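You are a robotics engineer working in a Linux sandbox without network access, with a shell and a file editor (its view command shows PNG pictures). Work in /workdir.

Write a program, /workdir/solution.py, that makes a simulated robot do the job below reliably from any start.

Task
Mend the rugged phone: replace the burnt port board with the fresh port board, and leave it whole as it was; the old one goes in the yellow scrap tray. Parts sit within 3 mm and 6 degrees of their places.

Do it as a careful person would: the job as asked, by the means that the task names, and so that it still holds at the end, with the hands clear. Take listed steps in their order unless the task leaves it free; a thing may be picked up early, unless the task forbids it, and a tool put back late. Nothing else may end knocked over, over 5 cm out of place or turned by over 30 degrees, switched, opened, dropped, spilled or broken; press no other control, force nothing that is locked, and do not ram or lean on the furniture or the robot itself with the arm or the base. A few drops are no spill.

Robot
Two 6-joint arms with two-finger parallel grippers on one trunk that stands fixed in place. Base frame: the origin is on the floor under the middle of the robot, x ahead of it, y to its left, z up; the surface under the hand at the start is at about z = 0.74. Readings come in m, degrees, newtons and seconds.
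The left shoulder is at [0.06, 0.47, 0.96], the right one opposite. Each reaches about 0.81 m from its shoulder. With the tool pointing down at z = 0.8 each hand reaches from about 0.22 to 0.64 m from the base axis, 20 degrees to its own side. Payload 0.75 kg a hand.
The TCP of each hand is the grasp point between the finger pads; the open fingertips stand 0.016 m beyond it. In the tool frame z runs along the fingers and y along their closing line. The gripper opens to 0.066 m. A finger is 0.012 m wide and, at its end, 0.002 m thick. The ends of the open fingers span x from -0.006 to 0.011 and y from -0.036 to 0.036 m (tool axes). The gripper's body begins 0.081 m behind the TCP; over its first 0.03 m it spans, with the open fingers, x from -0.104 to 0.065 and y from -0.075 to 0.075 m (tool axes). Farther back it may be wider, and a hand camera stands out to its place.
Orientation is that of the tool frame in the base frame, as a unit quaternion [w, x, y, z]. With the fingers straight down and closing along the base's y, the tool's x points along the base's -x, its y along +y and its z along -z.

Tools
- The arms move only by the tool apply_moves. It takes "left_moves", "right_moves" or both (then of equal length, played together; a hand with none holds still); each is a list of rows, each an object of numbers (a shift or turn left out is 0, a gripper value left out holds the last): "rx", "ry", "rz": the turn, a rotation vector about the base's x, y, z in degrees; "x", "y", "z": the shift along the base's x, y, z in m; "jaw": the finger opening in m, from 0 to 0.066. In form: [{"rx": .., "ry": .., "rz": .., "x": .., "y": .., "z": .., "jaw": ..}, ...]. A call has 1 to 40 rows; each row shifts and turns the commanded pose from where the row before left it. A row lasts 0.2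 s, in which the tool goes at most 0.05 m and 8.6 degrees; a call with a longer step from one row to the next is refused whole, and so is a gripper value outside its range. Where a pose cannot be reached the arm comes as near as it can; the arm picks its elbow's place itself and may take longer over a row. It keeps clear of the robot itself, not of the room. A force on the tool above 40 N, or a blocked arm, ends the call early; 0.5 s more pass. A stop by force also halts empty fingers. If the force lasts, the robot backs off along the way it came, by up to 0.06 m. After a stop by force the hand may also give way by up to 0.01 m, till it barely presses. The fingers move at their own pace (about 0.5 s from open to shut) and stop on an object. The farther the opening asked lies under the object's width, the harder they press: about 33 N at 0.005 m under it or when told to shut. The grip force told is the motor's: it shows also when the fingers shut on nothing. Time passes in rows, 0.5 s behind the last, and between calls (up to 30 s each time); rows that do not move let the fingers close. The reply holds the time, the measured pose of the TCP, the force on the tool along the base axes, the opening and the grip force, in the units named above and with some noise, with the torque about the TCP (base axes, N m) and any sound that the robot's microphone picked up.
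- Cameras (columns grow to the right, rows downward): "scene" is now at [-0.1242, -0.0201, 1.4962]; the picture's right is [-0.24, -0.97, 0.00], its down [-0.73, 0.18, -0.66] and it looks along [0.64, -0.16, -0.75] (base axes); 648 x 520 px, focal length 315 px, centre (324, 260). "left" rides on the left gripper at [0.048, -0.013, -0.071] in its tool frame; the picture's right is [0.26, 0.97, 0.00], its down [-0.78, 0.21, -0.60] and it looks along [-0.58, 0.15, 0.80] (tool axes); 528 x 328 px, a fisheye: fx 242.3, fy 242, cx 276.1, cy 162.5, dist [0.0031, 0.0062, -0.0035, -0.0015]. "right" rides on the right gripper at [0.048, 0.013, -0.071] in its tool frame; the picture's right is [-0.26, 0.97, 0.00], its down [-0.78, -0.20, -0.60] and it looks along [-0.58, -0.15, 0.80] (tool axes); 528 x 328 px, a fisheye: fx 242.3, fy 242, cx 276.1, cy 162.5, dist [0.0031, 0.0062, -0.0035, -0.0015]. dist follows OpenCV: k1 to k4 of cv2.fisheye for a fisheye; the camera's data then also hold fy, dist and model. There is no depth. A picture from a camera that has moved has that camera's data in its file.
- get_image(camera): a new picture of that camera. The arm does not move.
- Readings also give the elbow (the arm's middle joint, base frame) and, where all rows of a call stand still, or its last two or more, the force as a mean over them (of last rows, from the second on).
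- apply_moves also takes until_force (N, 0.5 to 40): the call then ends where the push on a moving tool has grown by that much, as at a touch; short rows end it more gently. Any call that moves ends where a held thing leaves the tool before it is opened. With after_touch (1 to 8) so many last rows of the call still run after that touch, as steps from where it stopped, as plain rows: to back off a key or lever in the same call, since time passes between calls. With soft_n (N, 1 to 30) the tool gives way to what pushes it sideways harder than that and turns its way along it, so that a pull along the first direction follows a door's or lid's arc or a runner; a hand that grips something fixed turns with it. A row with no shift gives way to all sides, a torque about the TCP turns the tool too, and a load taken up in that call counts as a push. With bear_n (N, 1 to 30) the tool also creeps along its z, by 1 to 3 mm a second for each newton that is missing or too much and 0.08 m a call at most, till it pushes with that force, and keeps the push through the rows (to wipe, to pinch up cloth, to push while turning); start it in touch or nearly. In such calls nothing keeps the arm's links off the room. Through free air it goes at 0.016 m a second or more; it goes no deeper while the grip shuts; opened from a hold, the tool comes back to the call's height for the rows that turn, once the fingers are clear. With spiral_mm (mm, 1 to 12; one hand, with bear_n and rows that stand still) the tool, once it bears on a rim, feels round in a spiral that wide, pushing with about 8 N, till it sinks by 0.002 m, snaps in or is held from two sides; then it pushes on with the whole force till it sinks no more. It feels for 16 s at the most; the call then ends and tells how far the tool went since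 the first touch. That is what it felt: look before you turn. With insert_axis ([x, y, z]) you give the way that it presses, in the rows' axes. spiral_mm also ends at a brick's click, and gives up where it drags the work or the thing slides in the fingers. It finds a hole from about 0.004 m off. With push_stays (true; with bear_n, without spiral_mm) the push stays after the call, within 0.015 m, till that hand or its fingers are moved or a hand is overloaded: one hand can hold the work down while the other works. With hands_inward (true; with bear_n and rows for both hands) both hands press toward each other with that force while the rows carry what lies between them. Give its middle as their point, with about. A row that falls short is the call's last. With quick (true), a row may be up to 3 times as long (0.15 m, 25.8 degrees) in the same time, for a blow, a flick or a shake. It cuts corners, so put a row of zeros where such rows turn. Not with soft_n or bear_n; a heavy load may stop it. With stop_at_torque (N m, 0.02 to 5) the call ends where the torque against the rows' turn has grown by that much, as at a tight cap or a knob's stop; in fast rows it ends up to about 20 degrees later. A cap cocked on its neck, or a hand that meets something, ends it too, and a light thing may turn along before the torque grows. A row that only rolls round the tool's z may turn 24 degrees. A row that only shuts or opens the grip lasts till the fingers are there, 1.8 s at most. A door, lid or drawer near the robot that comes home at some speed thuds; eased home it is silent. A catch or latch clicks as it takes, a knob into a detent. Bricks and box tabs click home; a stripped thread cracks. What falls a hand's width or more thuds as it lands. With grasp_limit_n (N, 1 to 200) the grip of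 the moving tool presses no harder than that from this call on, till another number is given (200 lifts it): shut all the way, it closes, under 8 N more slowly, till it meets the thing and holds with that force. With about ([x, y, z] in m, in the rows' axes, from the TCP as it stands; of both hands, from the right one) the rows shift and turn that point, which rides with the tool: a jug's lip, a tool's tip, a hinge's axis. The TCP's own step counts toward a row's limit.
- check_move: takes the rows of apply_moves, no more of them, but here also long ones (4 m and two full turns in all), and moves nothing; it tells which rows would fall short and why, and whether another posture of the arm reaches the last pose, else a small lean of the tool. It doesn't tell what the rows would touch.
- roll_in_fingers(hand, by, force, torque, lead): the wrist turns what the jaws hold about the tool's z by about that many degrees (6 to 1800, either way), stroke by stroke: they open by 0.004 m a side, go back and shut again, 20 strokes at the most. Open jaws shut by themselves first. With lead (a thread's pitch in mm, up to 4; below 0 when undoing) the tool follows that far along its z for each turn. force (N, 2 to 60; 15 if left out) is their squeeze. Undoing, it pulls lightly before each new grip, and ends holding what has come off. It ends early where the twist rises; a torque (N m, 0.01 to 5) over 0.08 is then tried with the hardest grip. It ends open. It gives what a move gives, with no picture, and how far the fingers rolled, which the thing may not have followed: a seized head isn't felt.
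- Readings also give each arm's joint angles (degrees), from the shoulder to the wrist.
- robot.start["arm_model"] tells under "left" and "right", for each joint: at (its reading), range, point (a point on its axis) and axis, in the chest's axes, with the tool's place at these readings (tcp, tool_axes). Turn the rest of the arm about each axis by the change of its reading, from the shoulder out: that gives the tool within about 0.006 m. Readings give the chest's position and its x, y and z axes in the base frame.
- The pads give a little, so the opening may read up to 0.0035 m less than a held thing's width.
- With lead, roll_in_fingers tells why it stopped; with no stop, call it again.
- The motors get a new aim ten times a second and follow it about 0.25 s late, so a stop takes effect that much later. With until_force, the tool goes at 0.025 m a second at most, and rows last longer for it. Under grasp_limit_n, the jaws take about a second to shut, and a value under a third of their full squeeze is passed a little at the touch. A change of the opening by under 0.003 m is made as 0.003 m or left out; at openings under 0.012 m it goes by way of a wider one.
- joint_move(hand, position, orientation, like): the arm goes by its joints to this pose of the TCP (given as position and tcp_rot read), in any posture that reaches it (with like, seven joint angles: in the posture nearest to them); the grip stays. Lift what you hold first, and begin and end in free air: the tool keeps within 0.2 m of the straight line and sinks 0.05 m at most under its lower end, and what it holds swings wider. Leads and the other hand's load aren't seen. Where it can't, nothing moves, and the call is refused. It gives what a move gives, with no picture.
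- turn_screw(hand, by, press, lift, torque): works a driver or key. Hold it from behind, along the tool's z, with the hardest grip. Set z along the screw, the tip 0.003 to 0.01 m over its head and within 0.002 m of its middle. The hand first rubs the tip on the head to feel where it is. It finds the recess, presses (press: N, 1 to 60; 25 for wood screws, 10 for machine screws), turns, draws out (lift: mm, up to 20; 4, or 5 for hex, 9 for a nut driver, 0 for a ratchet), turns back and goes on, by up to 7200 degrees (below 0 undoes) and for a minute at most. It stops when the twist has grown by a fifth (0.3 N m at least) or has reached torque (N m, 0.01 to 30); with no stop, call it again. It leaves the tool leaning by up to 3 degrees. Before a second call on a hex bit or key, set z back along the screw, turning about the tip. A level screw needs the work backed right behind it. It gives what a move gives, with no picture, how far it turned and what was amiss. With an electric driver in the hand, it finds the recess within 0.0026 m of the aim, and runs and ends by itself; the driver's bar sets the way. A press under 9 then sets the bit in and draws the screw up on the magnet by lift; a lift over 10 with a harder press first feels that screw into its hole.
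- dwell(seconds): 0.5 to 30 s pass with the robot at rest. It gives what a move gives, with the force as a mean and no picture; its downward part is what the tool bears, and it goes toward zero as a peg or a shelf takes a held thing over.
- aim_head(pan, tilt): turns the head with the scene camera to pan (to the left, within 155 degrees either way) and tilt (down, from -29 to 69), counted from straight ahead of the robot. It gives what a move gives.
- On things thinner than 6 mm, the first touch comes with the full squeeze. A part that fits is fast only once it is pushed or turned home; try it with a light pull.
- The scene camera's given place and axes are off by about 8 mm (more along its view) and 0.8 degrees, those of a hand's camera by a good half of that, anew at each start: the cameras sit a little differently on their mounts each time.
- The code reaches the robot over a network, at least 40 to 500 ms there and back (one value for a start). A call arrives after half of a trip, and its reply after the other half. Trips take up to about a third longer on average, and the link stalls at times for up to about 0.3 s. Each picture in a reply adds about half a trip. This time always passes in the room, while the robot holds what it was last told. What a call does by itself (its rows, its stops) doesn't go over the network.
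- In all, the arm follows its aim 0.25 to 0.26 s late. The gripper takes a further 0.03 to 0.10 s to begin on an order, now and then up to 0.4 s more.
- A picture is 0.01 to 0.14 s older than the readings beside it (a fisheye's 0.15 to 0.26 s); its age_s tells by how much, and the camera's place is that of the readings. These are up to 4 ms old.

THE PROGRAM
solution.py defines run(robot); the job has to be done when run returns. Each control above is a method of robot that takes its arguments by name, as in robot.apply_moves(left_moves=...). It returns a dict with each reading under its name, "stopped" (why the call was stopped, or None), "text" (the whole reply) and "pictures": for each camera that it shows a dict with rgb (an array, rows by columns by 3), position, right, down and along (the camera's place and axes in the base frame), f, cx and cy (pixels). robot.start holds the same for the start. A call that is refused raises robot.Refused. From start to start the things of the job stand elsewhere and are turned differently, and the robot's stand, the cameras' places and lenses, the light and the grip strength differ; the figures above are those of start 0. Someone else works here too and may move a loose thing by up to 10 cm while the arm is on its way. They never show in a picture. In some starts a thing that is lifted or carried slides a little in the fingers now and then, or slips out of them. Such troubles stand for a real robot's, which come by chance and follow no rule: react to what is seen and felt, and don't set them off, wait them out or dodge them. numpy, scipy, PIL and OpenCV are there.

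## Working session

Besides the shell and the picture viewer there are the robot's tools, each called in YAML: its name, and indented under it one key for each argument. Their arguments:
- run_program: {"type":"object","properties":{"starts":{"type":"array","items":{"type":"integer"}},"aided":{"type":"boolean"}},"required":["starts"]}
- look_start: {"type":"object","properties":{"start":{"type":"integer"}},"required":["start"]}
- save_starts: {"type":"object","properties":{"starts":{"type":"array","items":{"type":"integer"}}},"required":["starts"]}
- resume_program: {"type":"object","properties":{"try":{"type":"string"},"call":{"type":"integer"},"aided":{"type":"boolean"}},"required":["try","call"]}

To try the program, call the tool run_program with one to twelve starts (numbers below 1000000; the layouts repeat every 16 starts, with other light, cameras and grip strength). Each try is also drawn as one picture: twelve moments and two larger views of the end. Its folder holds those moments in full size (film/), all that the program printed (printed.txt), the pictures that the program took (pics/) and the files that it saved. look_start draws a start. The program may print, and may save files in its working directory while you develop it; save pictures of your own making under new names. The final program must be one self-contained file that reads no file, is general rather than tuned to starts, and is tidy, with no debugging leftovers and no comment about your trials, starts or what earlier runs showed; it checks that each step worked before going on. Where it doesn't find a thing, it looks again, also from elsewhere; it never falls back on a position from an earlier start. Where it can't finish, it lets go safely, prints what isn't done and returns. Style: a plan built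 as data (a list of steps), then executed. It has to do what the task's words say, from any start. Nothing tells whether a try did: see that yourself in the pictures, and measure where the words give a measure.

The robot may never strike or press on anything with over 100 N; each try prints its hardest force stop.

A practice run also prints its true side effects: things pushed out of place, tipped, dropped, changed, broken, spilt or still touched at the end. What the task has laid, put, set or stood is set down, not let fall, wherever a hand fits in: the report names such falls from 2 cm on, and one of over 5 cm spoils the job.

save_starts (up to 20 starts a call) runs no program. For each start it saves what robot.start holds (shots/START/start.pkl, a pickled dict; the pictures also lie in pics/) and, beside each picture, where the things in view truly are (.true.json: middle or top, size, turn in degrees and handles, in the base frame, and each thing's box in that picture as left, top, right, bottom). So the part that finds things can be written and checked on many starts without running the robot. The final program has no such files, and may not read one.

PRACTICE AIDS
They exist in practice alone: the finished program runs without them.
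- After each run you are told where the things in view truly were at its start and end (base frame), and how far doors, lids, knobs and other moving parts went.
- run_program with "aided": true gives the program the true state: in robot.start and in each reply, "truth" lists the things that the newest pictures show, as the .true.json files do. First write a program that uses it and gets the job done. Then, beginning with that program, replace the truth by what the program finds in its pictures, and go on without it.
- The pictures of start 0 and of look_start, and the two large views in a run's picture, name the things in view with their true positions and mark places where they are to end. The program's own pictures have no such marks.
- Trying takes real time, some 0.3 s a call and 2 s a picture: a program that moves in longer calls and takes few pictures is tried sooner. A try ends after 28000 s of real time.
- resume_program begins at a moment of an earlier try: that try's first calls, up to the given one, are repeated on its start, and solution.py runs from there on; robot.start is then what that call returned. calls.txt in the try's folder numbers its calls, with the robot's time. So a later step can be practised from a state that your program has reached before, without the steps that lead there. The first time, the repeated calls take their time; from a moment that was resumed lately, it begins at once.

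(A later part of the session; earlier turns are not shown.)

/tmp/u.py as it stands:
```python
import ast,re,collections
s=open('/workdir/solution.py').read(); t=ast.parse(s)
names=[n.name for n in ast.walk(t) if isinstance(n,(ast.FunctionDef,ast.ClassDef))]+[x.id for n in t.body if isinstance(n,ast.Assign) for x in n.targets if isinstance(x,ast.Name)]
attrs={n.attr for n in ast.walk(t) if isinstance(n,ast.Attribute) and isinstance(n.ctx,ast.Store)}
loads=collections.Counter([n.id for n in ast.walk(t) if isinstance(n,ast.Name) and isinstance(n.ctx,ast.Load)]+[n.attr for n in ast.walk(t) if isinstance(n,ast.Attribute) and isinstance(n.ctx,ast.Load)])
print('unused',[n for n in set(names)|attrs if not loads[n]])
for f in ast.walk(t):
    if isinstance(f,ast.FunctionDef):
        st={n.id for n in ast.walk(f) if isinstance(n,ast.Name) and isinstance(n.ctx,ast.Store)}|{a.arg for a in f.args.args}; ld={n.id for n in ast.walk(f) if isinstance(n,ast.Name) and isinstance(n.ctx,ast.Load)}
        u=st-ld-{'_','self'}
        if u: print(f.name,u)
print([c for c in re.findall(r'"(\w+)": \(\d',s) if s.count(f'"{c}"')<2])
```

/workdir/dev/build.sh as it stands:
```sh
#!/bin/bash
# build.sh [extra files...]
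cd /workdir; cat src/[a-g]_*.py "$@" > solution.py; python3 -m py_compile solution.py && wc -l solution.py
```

View /workdir/pics/s2.png

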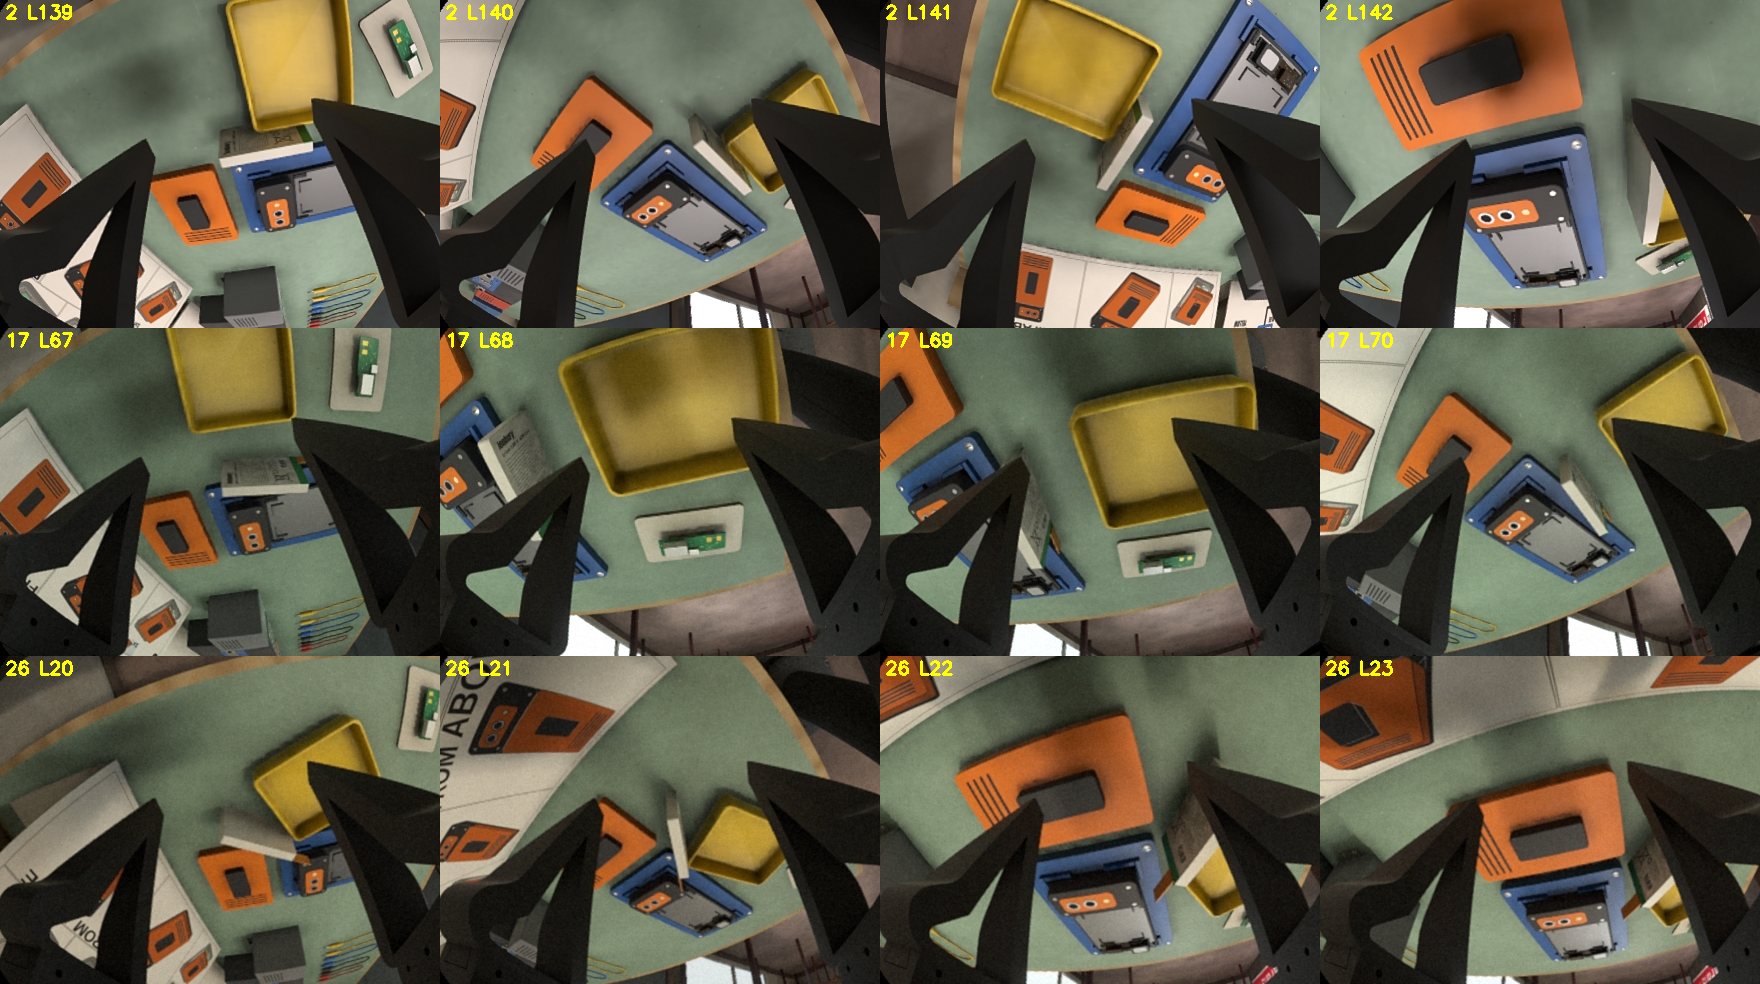

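```bash
cd /workdir && for s in 2 17 26; do echo "--- $s"; grep -E "   DROP |GRASP|   FOUND|refit_askew|STOP|^take|^put|^==|RELEASE" runs/079_start$s/log.txt | awk '/   DROP /{buf=""} {buf=buf"\n"$0} END{print buf}' | cut -c1-140 | head -17; done; sed -n 340,400p src/c_vision.py
```

```text
--- 2

      DROP battery at [-68. -75.  36.   0.   0.  -0.] w 0.0
take the battery out: the battery slipped out of the fingers
         refit_askew battery 0.31/0 [ -33.  -139.8    7.    -7.     1.4    0.9] [([0.41, -0.185, 0.764], -178.0, 90)]
         refit_askew battery 0.18/0 [-84.5 -16.7   8.5   3.4  41.7   2.3] [([0.41, -0.185, 0.764], -178.0, 90)]
         refit_askew battery 0.23/0 [ -8.8  51.2   7.2   7.  -10.   -1.9] [([0.41, -0.185, 0.764], -178.0, 90)]
         refit_askew battery 0.27/0 [-10.1  18.1   1.8   7.2  -5.8  -1. ] [([0.41, -0.185, 0.764], -178.0, 90)]
         refit_askew battery 0.32/0 [-84.4 -51.2  11.9  -1.4  43.8  -1.4] [([0.41, -0.185, 0.764], -178.0, 90)]
         refit_askew battery 0.27/0 [10.  21.   1.1  4.2  2.4  1.3] [([0.41, -0.185, 0.764], -178.0, 90)]
--- 17

      DROP battery at [-68. -54.  34.  -0.   1. -22.] w 0.0109
take the battery out: the battery slipped out of the fingers
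         refit_askew battery 0.21/0 [-161.6  -20.5   18.1   15.4   10.1   -0.6] [([0.431, -0.159, 0.764], -20.0, 90)]
         refit_askew battery 0.24/0 [-11.2  11.6   7.1  -0.    0.    0.1] [([0.431, -0.159, 0.764], -20.0, 90)]
         refit_askew battery 0.27/0 [  9.8 -54.2  11.7  -1.9   2.1 -90. ] [([0.431, -0.159, 0.764], -20.0, 90)]
         refit_askew battery 0.12/0 [-67.5 -23.8 -12.4  17.2   4.2 -15.2] [([0.431, -0.159, 0.764], -20.0, 90)]
         refit_askew battery 0.18/0 [-9.7 50.7  7.  -0.   0.  -0.1] [([0.431, -0.159, 0.764], -20.0, 90)]
         refit_askew battery 0.24/0 [-10.9  17.6   7.   -0.    0.   -0.1] [([0.431, -0.159, 0.764], -20.0, 90)]
         refit_askew battery 0.19/0 [-156.9  -37.2    1.6  -11.1    1.6   -6.1] [([0.431, -0.159, 0.764], -20.0, 90)]
         refit_askew battery 0.36/0 [  -7.2 -142.6    0.6    2.3  -11.5  -91.9] [([0.431, -0.159, 0.764], -20.0, 90)]
         refit_askew battery 0.29/0 [ 9.4 22.3  3.7  1.9 11.5  0.7] [([0.431, -0.159, 0.764], -20.0, 90)]
         refit_askew battery 0.22/0 [-59.8 -23.9 -12.4   1.6 -12.4  -0.2] [([0.431, -0.159, 0.764], -20.0, 90)]
--- 26

      DROP battery at [-107. -121.   39.    0.   -0.  -60.] w 0.0
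take the battery out: the battery slipped out of the fingers
         refit_askew battery 0.29/0 [ -35.5 -142.7   -0.9    5.8   -0.9   -0.6] [([0.418, -0.244, 0.764], -91.0, 90)]
         refit_askew battery 0.24/0 [-123.6  -18.2   13.7  -40.5   36.   -49.4] [([0.418, -0.244, 0.764], -91.0, 90)]
         refit_askew battery 0.39/0 [-84.1  44.8  21.5 -52.8  39.2 -95. ] [([0.418, -0.244, 0.764], -91.0, 90)]
         refit_askew battery 0.18/0 [-19.6  18.6   6.9 -10.9  -2.8   0. ] [([0.418, -0.244, 0.764], -91.0, 90)]
         refit_askew battery 0.40/0 [-108.9  -43.1   14.   -54.1   33.9  -66.2] [([0.418, -0.244, 0.764], -91.0, 90)]
         refit_askew battery 0.40/0 [  -9.8 -143.3    0.3    3.3  -10.5  -91.3] [([0.418, -0.244, 0.764], -91.0, 90)]
         refit_askew battery 0.37/0 [11.2 25.5 -2.2  0.2 -1.5  0. ] [([0.418, -0.244, 0.764], -91.0, 90)]


def best_step(steps, scores):
    """The step with the highest score; of steps that are nearly as good, the shortest."""
    lengths = ((steps / np.maximum(abs(steps).max(0), 1e-9)) ** 2).sum(1)
    return nudge(steps[(scores - 0.02 * lengths * (abs(scores).max() + 1)).argmax()])


def snap(view, bodies, marks, steps):
    """Turn the camera by that of some steps after which the edges of the bodies in marks show best."""
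    scores = sum(edges_of(view, body, bodies).scores(steps, 2.0, by_camera=True) for body in marks)
    view.pose = view.pose @ best_step(steps, scores)


def scan(views, bodies, body, steps):
    """Move a body by that of some steps, in its own frame, after which its edges show best."""
    scores = sum(edges_of(view, body, bodies).scores(steps, 1.5) for view in views)
    body.pose = body.pose @ best_step(steps, scores)


def seek(view, shape, likely, turned=180):
    """The level poses, best first, at which a picture shows a shape's edges. Those near a likely one count more."""
    cell = np.clip(shape.size[:2].min() / 12, 1.4 * MM, 4 * MM)
    margin, span = int(np.linalg.norm(shape.size[:2]) / cell) + 3, 2 * SEARCH_CELLS + 1
    area = grid(*[(SEARCH_CELLS + margin + 0.5) * cell] * 2, cell) + likely[:3, 3]
    ways = np.linalg.norm(area - likely[:3, 3], axis=-1)[margin:-margin, margin:-margin]
    tone, plans, found = np.log(cv2.GaussianBlur(view.colour, (0, 0), 0.7)), {}, []
    for height in set(shape.points[:, 2]):
        pixels = view.project(area + (0, 0, height))
        plan = np.where(view.sees(pixels)[..., None], sample(tone, pixels), np.nan)
        plans[height] = cv2.GaussianBlur(plan, (3, 3), 0)
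    for yaw in range(-turned, turned, 6):
        body = Body(shape, likely @ flat_pose(0, 0, 0, yaw))
        scores = -np.float32(ways / (16 * cell) + 4 * abs(yaw) / turned)
        marks, rotation = shape_marks(view, body, [body], anywhere=True), body.pose[:2, :2].T
        edges = Edges(view, body, marks)
        places = edges.points[:, :2] @ rotation / cell + margin
        sides = marks.tangents[:, 1::-1] * (-1.3, 1.3) @ rotation
        for k in np.linspace(0, len(places) - 1, 70).astype(int):
            corners = np.rint([places[k] + sides[k], places[k] - sides[k]]).astype(int)
            one, other = (plans[edges.points[k, 2]][y:y + span, x:x + span] for x, y in corners)
            rise = cv2.transform(one - other, edges.filters[k:k + 1] / edges.sizes[k])
            scores += np.nan_to_num(np.clip(rise, -0.3, 0.5))
        for _ in range(3):
            _, score, _, (column, row) = cv2.minMaxLoc(scores)
            cv2.circle(scores, (column, row), margin // 2, -99, -1)
            found.append((score, pose(area[row + margin, column + margin], body.pose[:3, :3])))
    best = []
    for _, at in sorted(found, key=lambda entry: -entry[0]):
        steps = [gap(at, other) for other in best]
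        if len(best) < 6 and all(np.linalg.norm(step[:2]) > 15 * MM or abs(step[5]) > 45 * DEG for step in steps):
            best.append(at)
    return best
```

```bash
cd /workdir && dev/build.sh && awk 'length>120' solution.py | head; python3 /tmp/u.py; grep -c -i -E "debug|hook|truth|pickle|open\(|imwrite|trial" solution.py; cp solution.py old/solution_080.py; diff old/solution_071.py solution.py | grep '^>' | cut -c1-125
```

```text
1706 solution.py
unused ['__init__']
[]
0
>     """The ways to grip a shape, the usual one first: it costs something to turn, pitch or shift the hand from that.
>     A pair of sides is given by the hand's yaw, the width between the fingers, their opening, and how far they may be
>     shifted along it (mm, degrees).
>     for (yaw, width, opening, room), half, more in product(sides, (0, 180), range(-30, 31, 10)):
>         for shift in range(-room, room + 1, 9):
>             tips = hand_pose(np.array([ahead + shift, 0, 4 * abs(more) * DEG]) * MM, 0, pitch + more)
>             at, cost = flat_pose(*np.array(middle) * MM, yaw + half) @ tips, turning * (yaw + half != sides[0][0])
>             ways.append(Grasp(at, yaw + half, width * MM, opening * MM, cost + abs(more) + abs(shift)))
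>     "cover": grasps((0, -7.8, 14.8), 0, [(0, 50.8, 62, 0), (90, 22.6, 34, 18)]),
>     "battery": grasps((0, -12, 2.4), 0, [(90, 47.1, 60, 27)]),
>     "speaker": grasps((0, 0, 4.4), 12, [(0, 18.8, 28, 0), (90, 20.8, 30, 0)]),
>     "upturned speaker": grasps((0, 0, 4), -31, [(0, 19.8, 30, 0), (90, 19.8, 30, 0)], ahead=2, turning=0),
>     "speaker on edge": grasps((0, 0, 12), 0, [(0, 19.8, 30, 0)]),
>     "burnt board": grasps((13.4, -1.75, 3.6), 16, [(0, 10.8, 19, 0)]),
>     "fresh board": grasps((13.4, -1.75, 3.6), 16, [(0, 10.8, 19, 0)]),
>     "tray": [way for y in (-41.5, 41.5) for way in grasps((0, y, 16), 0, [(0, 3.5, 20, 27)], turning=0)],
> def hand_points(at, opening):
>     """Points on the fingers and the housing of the hand at some pose."""
>     fingers = [np.linspace(solid[:4], solid[4:], 4).reshape(-1, 3) for solid in Fingers(opening).solids]
>     return apply(at, np.vstack(fingers + [HOUSING]))
> 
> 
>         points = hand_points(at, opening)
>         """The way to grip a thing: the usual one, unless that is out of reach, awkward or has failed; or None."""
>         best, least, goes_in = None, np.inf, body.upright and body.name in PARTS
>                 useless = goes_in and not self.reaches(self.aloft(self.bench.seat(body.name) @ grasp.pose))
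> TRAY_ASIDE = 42 * MM
>         self.arm, self.tray_place = self.hand.arm, None
>     def close_on(self, body):
>         """Bring the fingers down round a thing and shut them. Returns the grasp."""
>         hand, grasp = self.hand, self.hand.grasp_on(body)
>             raise Trouble(f"the {body.name} lies out of reach")
>         if body.name in PARTS and self.tray_place is None:
>             self.make_room(body, grasp)
>             raise Trouble(f"the fingers missed the {body.name}")
>         return grasp
> 
>     def make_room(self, body, grasp):
>         """If the tray is in the way of a grip on a part, slide it aside. The part may shift with it."""
>         tray, points = self.find("tray"), hand_points(body.pose @ grasp.pose, grasp.opening)
>         if (heights([tray], points) - points[:, 2]).max() > 8 * MM:
>             self.tray_place, away = tray.pose, gap(tray.pose, body.pose)[:3] * (1, 1, 0)
>             self.slide_tray(shifted(tray.pose, away * TRAY_ASIDE / np.linalg.norm(away)))
>             self.bench.lose(body.name)
>             raise Trouble(f"the tray was in the way of the {body.name}")
> 
>     def slide_tray(self, at):
>         """Take the tray by a wall, and slide it over the bench to a pose."""
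>         hand, tray = self.hand, self.find("tray")
>         grasp = self.close_on(tray)
>         hand.glide(at @ inverse(tray.pose) @ hand.pose, stride=0.005, free=False)
>         tray.pose = at
>         self.arm.jaws(grasp.opening)
>         hand.rise()
>         self.sight(tray)
> 
>     def put_tray_back(self):
>         if self.tray_place is not None:
>             self.slide_tray(self.tray_place)
> 
>     def pick_up(self, body):
>         """Grip a part and lift it to the carrying height."""
>         hand = self.hand
>         hand.hold(body, self.close_on(body))
>         if body.name == "cover" and self.clipped():
>         if askew or (abs(as_step(GRASPS[name][0].pose @ hand.grip)) > spread(12, 6)).any():
>     Step("put the tray back if it was slid aside", Job.put_tray_back),
```

run_program:
  starts: [186,187,188,189,190,191,192,193,194,195,196,197]

```text
start 186: the program ran to its end; ended at 439 s after 283 calls; force stops 0; side effects: none; picture: runs/080_start186/film.png
truly, at the start (base frame, m): fresh port board middle [0.32, -0.049, 0.756], turned 169.0 degrees; orange back cover middle [0.5, -0.116, 0.768], turned 180.0 degrees; yellow scrap tray top [0.374, -0.181, 0.744], turned 112.0 degrees; board rest middle [0.32, -0.049, 0.746], turned 169.0 degrees; yellow scrap tray middle [0.374, -0.181, 0.752], turned 112.0 degrees; rugged phone middle [0.5, -0.135, 0.759], turned 180.0 degrees; leaflet middle [0.511, -0.468, 0.873], turned 178.0 degrees
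truly, at the end (base frame, m): fresh port board middle [0.5, -0.072, 0.761], turned -180.0 degrees; orange back cover middle [0.5, -0.116, 0.768], turned -180.0 degrees; burnt port board middle [0.374, -0.182, 0.748], turned 113.0 degrees; yellow scrap tray top [0.374, -0.181, 0.744], turned 112.0 degrees; board rest middle [0.32, -0.049, 0.746], turned 169.0 degrees; yellow scrap tray middle [0.374, -0.181, 0.752], turned 112.0 degrees; rugged phone middle [0.5, -0.135, 0.759], turned -180.0 degrees; leaflet middle [0.511, -0.468, 0.873], turned 178.0 degrees
The phone is mended, and the burnt board lies in the tray.

start 187: the program ran to its end; ended at 427 s after 300 calls; force stops 0; side effects: none; picture: runs/080_start187/film.png
truly, at the start (base frame, m): fresh port board middle [0.323, -0.102, 0.756], turned 168.0 degrees; orange back cover middle [0.5, -0.116, 0.768], turned 180.0 degrees; yellow scrap tray top [0.35, -0.205, 0.744], turned -180.0 degrees; leaflet middle [0.501, -0.423, 0.873], turned 165.0 degrees; board rest middle [0.323, -0.102, 0.746], turned 168.0 degrees; yellow scrap tray middle [0.35, -0.205, 0.752], turned -180.0 degrees; rugged phone middle [0.5, -0.135, 0.759], turned 180.0 degrees
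truly, at the end (base frame, m): fresh port board middle [0.5, -0.073, 0.761], turned -180.0 degrees; orange back cover middle [0.5, -0.116, 0.768], turned -180.0 degrees; burnt port board middle [0.349, -0.205, 0.748], turned 180.0 degrees; yellow scrap tray top [0.35, -0.205, 0.744], turned -180.0 degrees; board rest middle [0.323, -0.102, 0.746], turned 168.0 degrees; yellow scrap tray middle [0.35, -0.205, 0.752], turned -180.0 degrees; rugged phone middle [0.5, -0.135, 0.759], turned -180.0 degrees; leaflet middle [0.501, -0.423, 0.873], turned 165.0 degrees
The phone is mended, and the burnt board lies in the tray.

start 188: the program ran to its end; ended at 408 s after 305 calls; force stops 0; side effects: none; picture: runs/080_start188/film.png
truly, at the start (base frame, m): fresh port board middle [0.344, -0.02, 0.756], turned 169.0 degrees; orange back cover middle [0.5, -0.116, 0.768], turned 180.0 degrees; yellow scrap tray top [0.35, -0.205, 0.744], turned -180.0 degrees; leaflet middle [0.544, -0.433, 0.873], turned -174.0 degrees; yellow scrap tray middle [0.35, -0.205, 0.752], turned -180.0 degrees; board rest middle [0.344, -0.02, 0.746], turned 169.0 degrees; rugged phone middle [0.5, -0.135, 0.759], turned 180.0 degrees
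truly, at the end (base frame, m): fresh port board middle [0.499, -0.073, 0.761], turned -180.0 degrees; orange back cover middle [0.5, -0.116, 0.768], turned -180.0 degrees; burnt port board middle [0.349, -0.206, 0.748], turned 179.0 degrees; yellow scrap tray top [0.35, -0.205, 0.744], turned -180.0 degrees; yellow scrap tray middle [0.35, -0.205, 0.752], turned -180.0 degrees; board rest middle [0.344, -0.02, 0.746], turned 169.0 degrees; rugged phone middle [0.5, -0.135, 0.759], turned -180.0 degrees; leaflet middle [0.544, -0.433, 0.873], turned -174.0 degrees
The phone is mended, and the burnt board lies in the tray.

start 189: the program ran to its end; ended at 385 s after 287 calls; force stops 0; side effects: none; picture: runs/080_start189/film.png
truly, at the start (base frame, m): fresh port board middle [0.333, -0.074, 0.756], turned 155.0 degrees; orange back cover middle [0.5, -0.166, 0.768], turned 180.0 degrees; yellow scrap tray top [0.35, -0.255, 0.744], turned -180.0 degrees; board rest middle [0.333, -0.074, 0.746], turned 155.0 degrees; leaflet middle [0.501, -0.518, 0.873], turned 178.0 degrees; rugged phone middle [0.5, -0.185, 0.759], turned 180.0 degrees; yellow scrap tray middle [0.35, -0.255, 0.752], turned -180.0 degrees
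truly, at the end (base frame, m): fresh port board middle [0.5, -0.123, 0.761], turned -180.0 degrees; orange back cover middle [0.5, -0.165, 0.768], turned -180.0 degrees; burnt port board middle [0.349, -0.256, 0.748], turned 179.0 degrees; yellow scrap tray top [0.35, -0.255, 0.744], turned -180.0 degrees; yellow scrap tray middle [0.35, -0.255, 0.752], turned -180.0 degrees; board rest middle [0.333, -0.074, 0.746], turned 155.0 degrees; rugged phone middle [0.5, -0.185, 0.759], turned -180.0 degrees; leaflet middle [0.501, -0.518, 0.873], turned 178.0 degrees
The phone is mended, and the burnt board lies in the tray.

start 190: the program ran to its end; ended at 574 s after 374 calls; force stops 0; side effects: none; picture: runs/080_start190/film.png
truly, at the start (base frame, m): fresh port board middle [0.328, -0.08, 0.756], turned -174.0 degrees; orange back cover middle [0.5, -0.116, 0.768], turned 180.0 degrees; yellow scrap tray top [0.35, -0.205, 0.744], turned -180.0 degrees; board rest middle [0.328, -0.08, 0.746], turned -174.0 degrees; leaflet middle [0.517, -0.459, 0.873], turned -179.0 degrees; yellow scrap tray middle [0.35, -0.205, 0.752], turned -180.0 degrees; rugged phone middle [0.5, -0.135, 0.759], turned 180.0 degrees
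truly, at the end (base frame, m): fresh port board middle [0.499, -0.073, 0.761], turned -180.0 degrees; orange back cover middle [0.5, -0.116, 0.768], turned -180.0 degrees; burnt port board middle [0.349, -0.206, 0.748], turned -180.0 degrees; yellow scrap tray top [0.35, -0.205, 0.744], turned 180.0 degrees; board rest middle [0.328, -0.08, 0.746], turned -174.0 degrees; yellow scrap tray middle [0.35, -0.205, 0.752], turned 180.0 degrees; rugged phone middle [0.5, -0.135, 0.759], turned -180.0 degrees; leaflet middle [0.517, -0.459, 0.873], turned -179.0 degrees
put the battery back: the battery slipped out of the fingers
press the cover home: the cover slipped out of the fingers
The phone is mended, and the burnt board lies in the tray.

start 191: the program ran to its end; ended at 540 s after 299 calls; force stops 0; side effects: none; picture: runs/080_start191/film.png
truly, at the start (base frame, m): fresh port board middle [0.343, -0.038, 0.756], turned -165.0 degrees; orange back cover middle [0.5, -0.116, 0.768], turned 180.0 degrees; yellow scrap tray top [0.35, -0.205, 0.744], turned -180.0 degrees; leaflet middle [0.52, -0.443, 0.873], turned 168.0 degrees; board rest middle [0.343, -0.038, 0.746], turned -165.0 degrees; yellow scrap tray middle [0.35, -0.205, 0.752], turned -180.0 degrees; rugged phone middle [0.5, -0.135, 0.759], turned 180.0 degrees
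truly, at the end (base frame, m): fresh port board middle [0.5, -0.073, 0.761], turned 180.0 degrees; orange back cover middle [0.5, -0.115, 0.768], turned 180.0 degrees; burnt port board middle [0.351, -0.205, 0.748], turned 180.0 degrees; yellow scrap tray top [0.35, -0.205, 0.744], turned -180.0 degrees; board rest middle [0.343, -0.038, 0.746], turned -165.0 degrees; yellow scrap tray middle [0.35, -0.205, 0.752], turned -180.0 degrees; rugged phone middle [0.5, -0.135, 0.759], turned 180.0 degrees; leaflet middle [0.52, -0.443, 0.873], turned 168.0 degrees
The phone is mended, and the burnt board lies in the tray.

start 192: the program ran to its end; ended at 389 s after 287 calls; force stops 0; side effects: none; picture: runs/080_start192/film.png
truly, at the start (base frame, m): fresh port board middle [0.36, -0.07, 0.756], turned -150.0 degrees; orange back cover middle [0.5, -0.116, 0.768], turned -180.0 degrees; yellow scrap tray top [0.35, -0.205, 0.744], turned -180.0 degrees; yellow scrap tray middle [0.35, -0.205, 0.752], turned -180.0 degrees; board rest middle [0.36, -0.07, 0.746], turned -150.0 degrees; rugged phone middle [0.5, -0.135, 0.759], turned -180.0 degrees; leaflet middle [0.529, -0.468, 0.873], turned 174.0 degrees
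truly, at the end (base frame, m): fresh port board middle [0.5, -0.073, 0.761], turned -180.0 degrees; orange back cover middle [0.5, -0.116, 0.768], turned -180.0 degrees; burnt port board middle [0.349, -0.205, 0.748], turned 180.0 degrees; yellow scrap tray top [0.35, -0.205, 0.744], turned -180.0 degrees; board rest middle [0.36, -0.07, 0.746], turned -150.0 degrees; yellow scrap tray middle [0.35, -0.205, 0.752], turned -180.0 degrees; rugged phone middle [0.5, -0.135, 0.759], turned -180.0 degrees; leaflet middle [0.529, -0.468, 0.873], turned 174.0 degrees
The phone is mended, and the burnt board lies in the tray.

start 193: the program ran to its end; ended at 434 s after 303 calls; force stops 0; side effects: none; picture: runs/080_start193/film.png
truly, at the start (base frame, m): fresh port board middle [0.348, -0.057, 0.756], turned 169.0 degrees; orange back cover middle [0.5, -0.116, 0.768], turned 180.0 degrees; yellow scrap tray top [0.37, -0.181, 0.744], turned 174.0 degrees; board rest middle [0.348, -0.057, 0.746], turned 169.0 degrees; leaflet middle [0.505, -0.464, 0.873], turned -175.0 degrees; yellow scrap tray middle [0.37, -0.181, 0.752], turned 174.0 degrees; rugged phone middle [0.5, -0.135, 0.759], turned 180.0 degrees
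truly, at the end (base frame, m): fresh port board middle [0.499, -0.073, 0.761], turned -180.0 degrees; orange back cover middle [0.5, -0.116, 0.768], turned 180.0 degrees; burnt port board middle [0.371, -0.18, 0.748], turned 174.0 degrees; yellow scrap tray top [0.37, -0.181, 0.744], turned 174.0 degrees; board rest middle [0.348, -0.057, 0.746], turned 169.0 degrees; yellow scrap tray middle [0.37, -0.181, 0.752], turned 174.0 degrees; rugged phone middle [0.5, -0.135, 0.759], turned 180.0 degrees; leaflet middle [0.505, -0.464, 0.873], turned -175.0 degrees
put the battery back: the battery slipped out of the fingers
The phone is mended, and the burnt board lies in the tray.

start 194: the program ran to its end; ended at 374 s after 281 calls; force stops 0; side effects: none; picture: runs/080_start194/film.png
truly, at the start (base frame, m): fresh port board middle [0.354, -0.047, 0.756], turned -153.0 degrees; orange back cover middle [0.5, -0.116, 0.768], turned 180.0 degrees; yellow scrap tray top [0.357, -0.163, 0.744], turned -176.0 degrees; yellow scrap tray middle [0.357, -0.163, 0.752], turned -176.0 degrees; rugged phone middle [0.5, -0.135, 0.759], turned 180.0 degrees; leaflet middle [0.527, -0.493, 0.873], turned -174.0 degrees; board rest middle [0.354, -0.047, 0.746], turned -153.0 degrees
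truly, at the end (base frame, m): fresh port board middle [0.5, -0.073, 0.761], turned 180.0 degrees; orange back cover middle [0.5, -0.116, 0.768], turned -180.0 degrees; burnt port board middle [0.356, -0.164, 0.748], turned -177.0 degrees; yellow scrap tray top [0.357, -0.164, 0.744], turned -177.0 degrees; yellow scrap tray middle [0.357, -0.164, 0.752], turned -177.0 degrees; board rest middle [0.354, -0.047, 0.746], turned -153.0 degrees; rugged phone middle [0.5, -0.135, 0.759], turned -180.0 degrees; leaflet middle [0.527, -0.493, 0.873], turned -174.0 degrees
The phone is mended, and the burnt board lies in the tray.

start 195: the program ran to its end; ended at 444 s after 295 calls; force stops 0; side effects: none; picture: runs/080_start195/film.png
truly, at the start (base frame, m): fresh port board middle [0.418, -0.067, 0.756], turned 163.0 degrees; orange back cover middle [0.55, -0.166, 0.768], turned 180.0 degrees; yellow scrap tray top [0.4, -0.255, 0.744], turned -180.0 degrees; board rest middle [0.418, -0.067, 0.746], turned 163.0 degrees; yellow scrap tray middle [0.4, -0.255, 0.752], turned -180.0 degrees; rugged phone middle [0.55, -0.185, 0.759], turned 180.0 degrees; leaflet middle [0.571, -0.526, 0.873], turned -172.0 degrees
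truly, at the end (base frame, m): fresh port board middle [0.55, -0.123, 0.761], turned -180.0 degrees; orange back cover middle [0.55, -0.166, 0.768], turned -180.0 degrees; burnt port board middle [0.401, -0.256, 0.748], turned 180.0 degrees; yellow scrap tray top [0.4, -0.255, 0.744], turned 180.0 degrees; yellow scrap tray middle [0.4, -0.255, 0.752], turned 180.0 degrees; board rest middle [0.418, -0.067, 0.746], turned 163.0 degrees; rugged phone middle [0.55, -0.185, 0.759], turned -180.0 degrees; leaflet middle [0.571, -0.526, 0.873], turned -172.0 degrees
The phone is mended, and the burnt board lies in the tray.

start 196: the program ran to its end; ended at 387 s after 283 calls; force stops 0; side effects: none; picture: runs/080_start196/film.png
truly, at the start (base frame, m): fresh port board middle [0.337, -0.024, 0.756], turned 173.0 degrees; orange back cover middle [0.5, -0.116, 0.768], turned 180.0 degrees; yellow scrap tray top [0.35, -0.205, 0.744], turned -180.0 degrees; leaflet middle [0.515, -0.484, 0.873], turned 176.0 degrees; board rest middle [0.337, -0.024, 0.746], turned 173.0 degrees; yellow scrap tray middle [0.35, -0.205, 0.752], turned -180.0 degrees; rugged phone middle [0.5, -0.135, 0.759], turned 180.0 degrees
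truly, at the end (base frame, m): fresh port board middle [0.501, -0.073, 0.761], turned -180.0 degrees; orange back cover middle [0.5, -0.115, 0.768], turned 180.0 degrees; burnt port board middle [0.348, -0.205, 0.748], turned -180.0 degrees; yellow scrap tray top [0.35, -0.205, 0.744], turned 180.0 degrees; yellow scrap tray middle [0.35, -0.205, 0.752], turned 180.0 degrees; board rest middle [0.337, -0.024, 0.746], turned 173.0 degrees; rugged phone middle [0.5, -0.135, 0.759], turned 180.0 degrees; leaflet middle [0.515, -0.484, 0.873], turned 176.0 degrees
The phone is mended, and the burnt board lies in the tray.

start 197: the program ran to its end; ended at 478 s after 322 calls; force stops 0; side effects: none; picture: runs/080_start197/film.png
truly, at the start (base frame, m): fresh port board middle [0.331, -0.048, 0.756], turned -148.0 degrees; orange back cover middle [0.5, -0.116, 0.768], turned 180.0 degrees; yellow scrap tray top [0.35, -0.205, 0.744], turned -180.0 degrees; leaflet middle [0.522, -0.489, 0.873], turned -179.0 degrees; board rest middle [0.331, -0.048, 0.746], turned -148.0 degrees; rugged phone middle [0.5, -0.135, 0.759], turned 180.0 degrees; yellow scrap tray middle [0.35, -0.205, 0.752], turned -180.0 degrees
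truly, at the end (base frame, m): fresh port board middle [0.5, -0.073, 0.761], turned 180.0 degrees; orange back cover middle [0.5, -0.116, 0.768], turned -180.0 degrees; burnt port board middle [0.349, -0.203, 0.748], turned 180.0 degrees; yellow scrap tray top [0.35, -0.205, 0.744], turned 180.0 degrees; board rest middle [0.331, -0.048, 0.746], turned -148.0 degrees; yellow scrap tray middle [0.35, -0.205, 0.752], turned 180.0 degrees; rugged phone middle [0.5, -0.135, 0.759], turned -180.0 degrees; leaflet middle [0.522, -0.489, 0.873], turned -179.0 degrees
put the speaker back: the speaker isn't in its seat
The phone is mended, and the burnt board lies in the tray.
```

```bash
cd /workdir && cmp solution.py old/solution_080.py && echo same && python3 dev/inside.py 080; ls dev; cat dev/inside.py
```

```text
same
batdrops.py
build.sh
dr.py
drops.py
dv.py
e1.py
e10.py
e11.py
e12.py
e13.py
e14.py
e15.py
e16.py
e17.py
e18.py
e19.py
e2.py
e20.py
e21.py
e22.py
e3.py
e4.py
e5.py
e6.py
e7.py
e8.py
e9.py
ed.py
fake.py
hooks.py
hx.py
inside.py
jumps.py
moved.py
mover.py
plot.py
pops.py
replay.py
replay_hold.py
res.py
res10.py
res178.py
sheet.py
show.sh
summ.py
t_cand.py
t_form.py
t_grasp.py
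t_loc.py
t_seat.py
travel.py
tumble.py
vis0.py
xlib.py
xv.py
"""Tile the last picture of the open phone (the battery's check) of each try of a run."""
import sys,glob,json,numpy as np,cv2
tiles=[]
for d in sorted(glob.glob(f'/workdir/runs/{sys.argv[1]}_start*'),key=lambda p:int(p.split('start')[-1])):
    best=None
    for j in sorted(glob.glob(d+'/pics/*_right.json')):
        m=json.load(open(j)); m=m.get('camera',m)
        r=np.array(m['right']); p=np.array(m['position'])
        yaw=np.degrees(np.arctan2(r[1],r[0]))
        n=int(d.split('start')[-1])%16; c={3:(0.55,-0.185),13:(0.5,-0.185)}.get(n,(0.5,-0.135))
        if abs(((yaw-165)+180)%360-180)<32 and np.linalg.norm(p[:2]-c)<0.1: best=j
    im=cv2.imread(best.replace('.json','.png')) if best else np.zeros((328,528,3),np.uint8)
    im=im[:, 60:480].copy(); cv2.putText(im,d.split('_')[-1]+' '+(best or '/').split('/')[-1][:3],(5,18),0,0.6,(0,255,255),2); tiles.append(im)
while len(tiles)%4: tiles.append(np.zeros_like(tiles[0]))
cv2.imwrite('/workdir/pics/s1.png',np.vstack([np.hstack(tiles[i:i+4]) for i in range(0,len(tiles),4)]))
```

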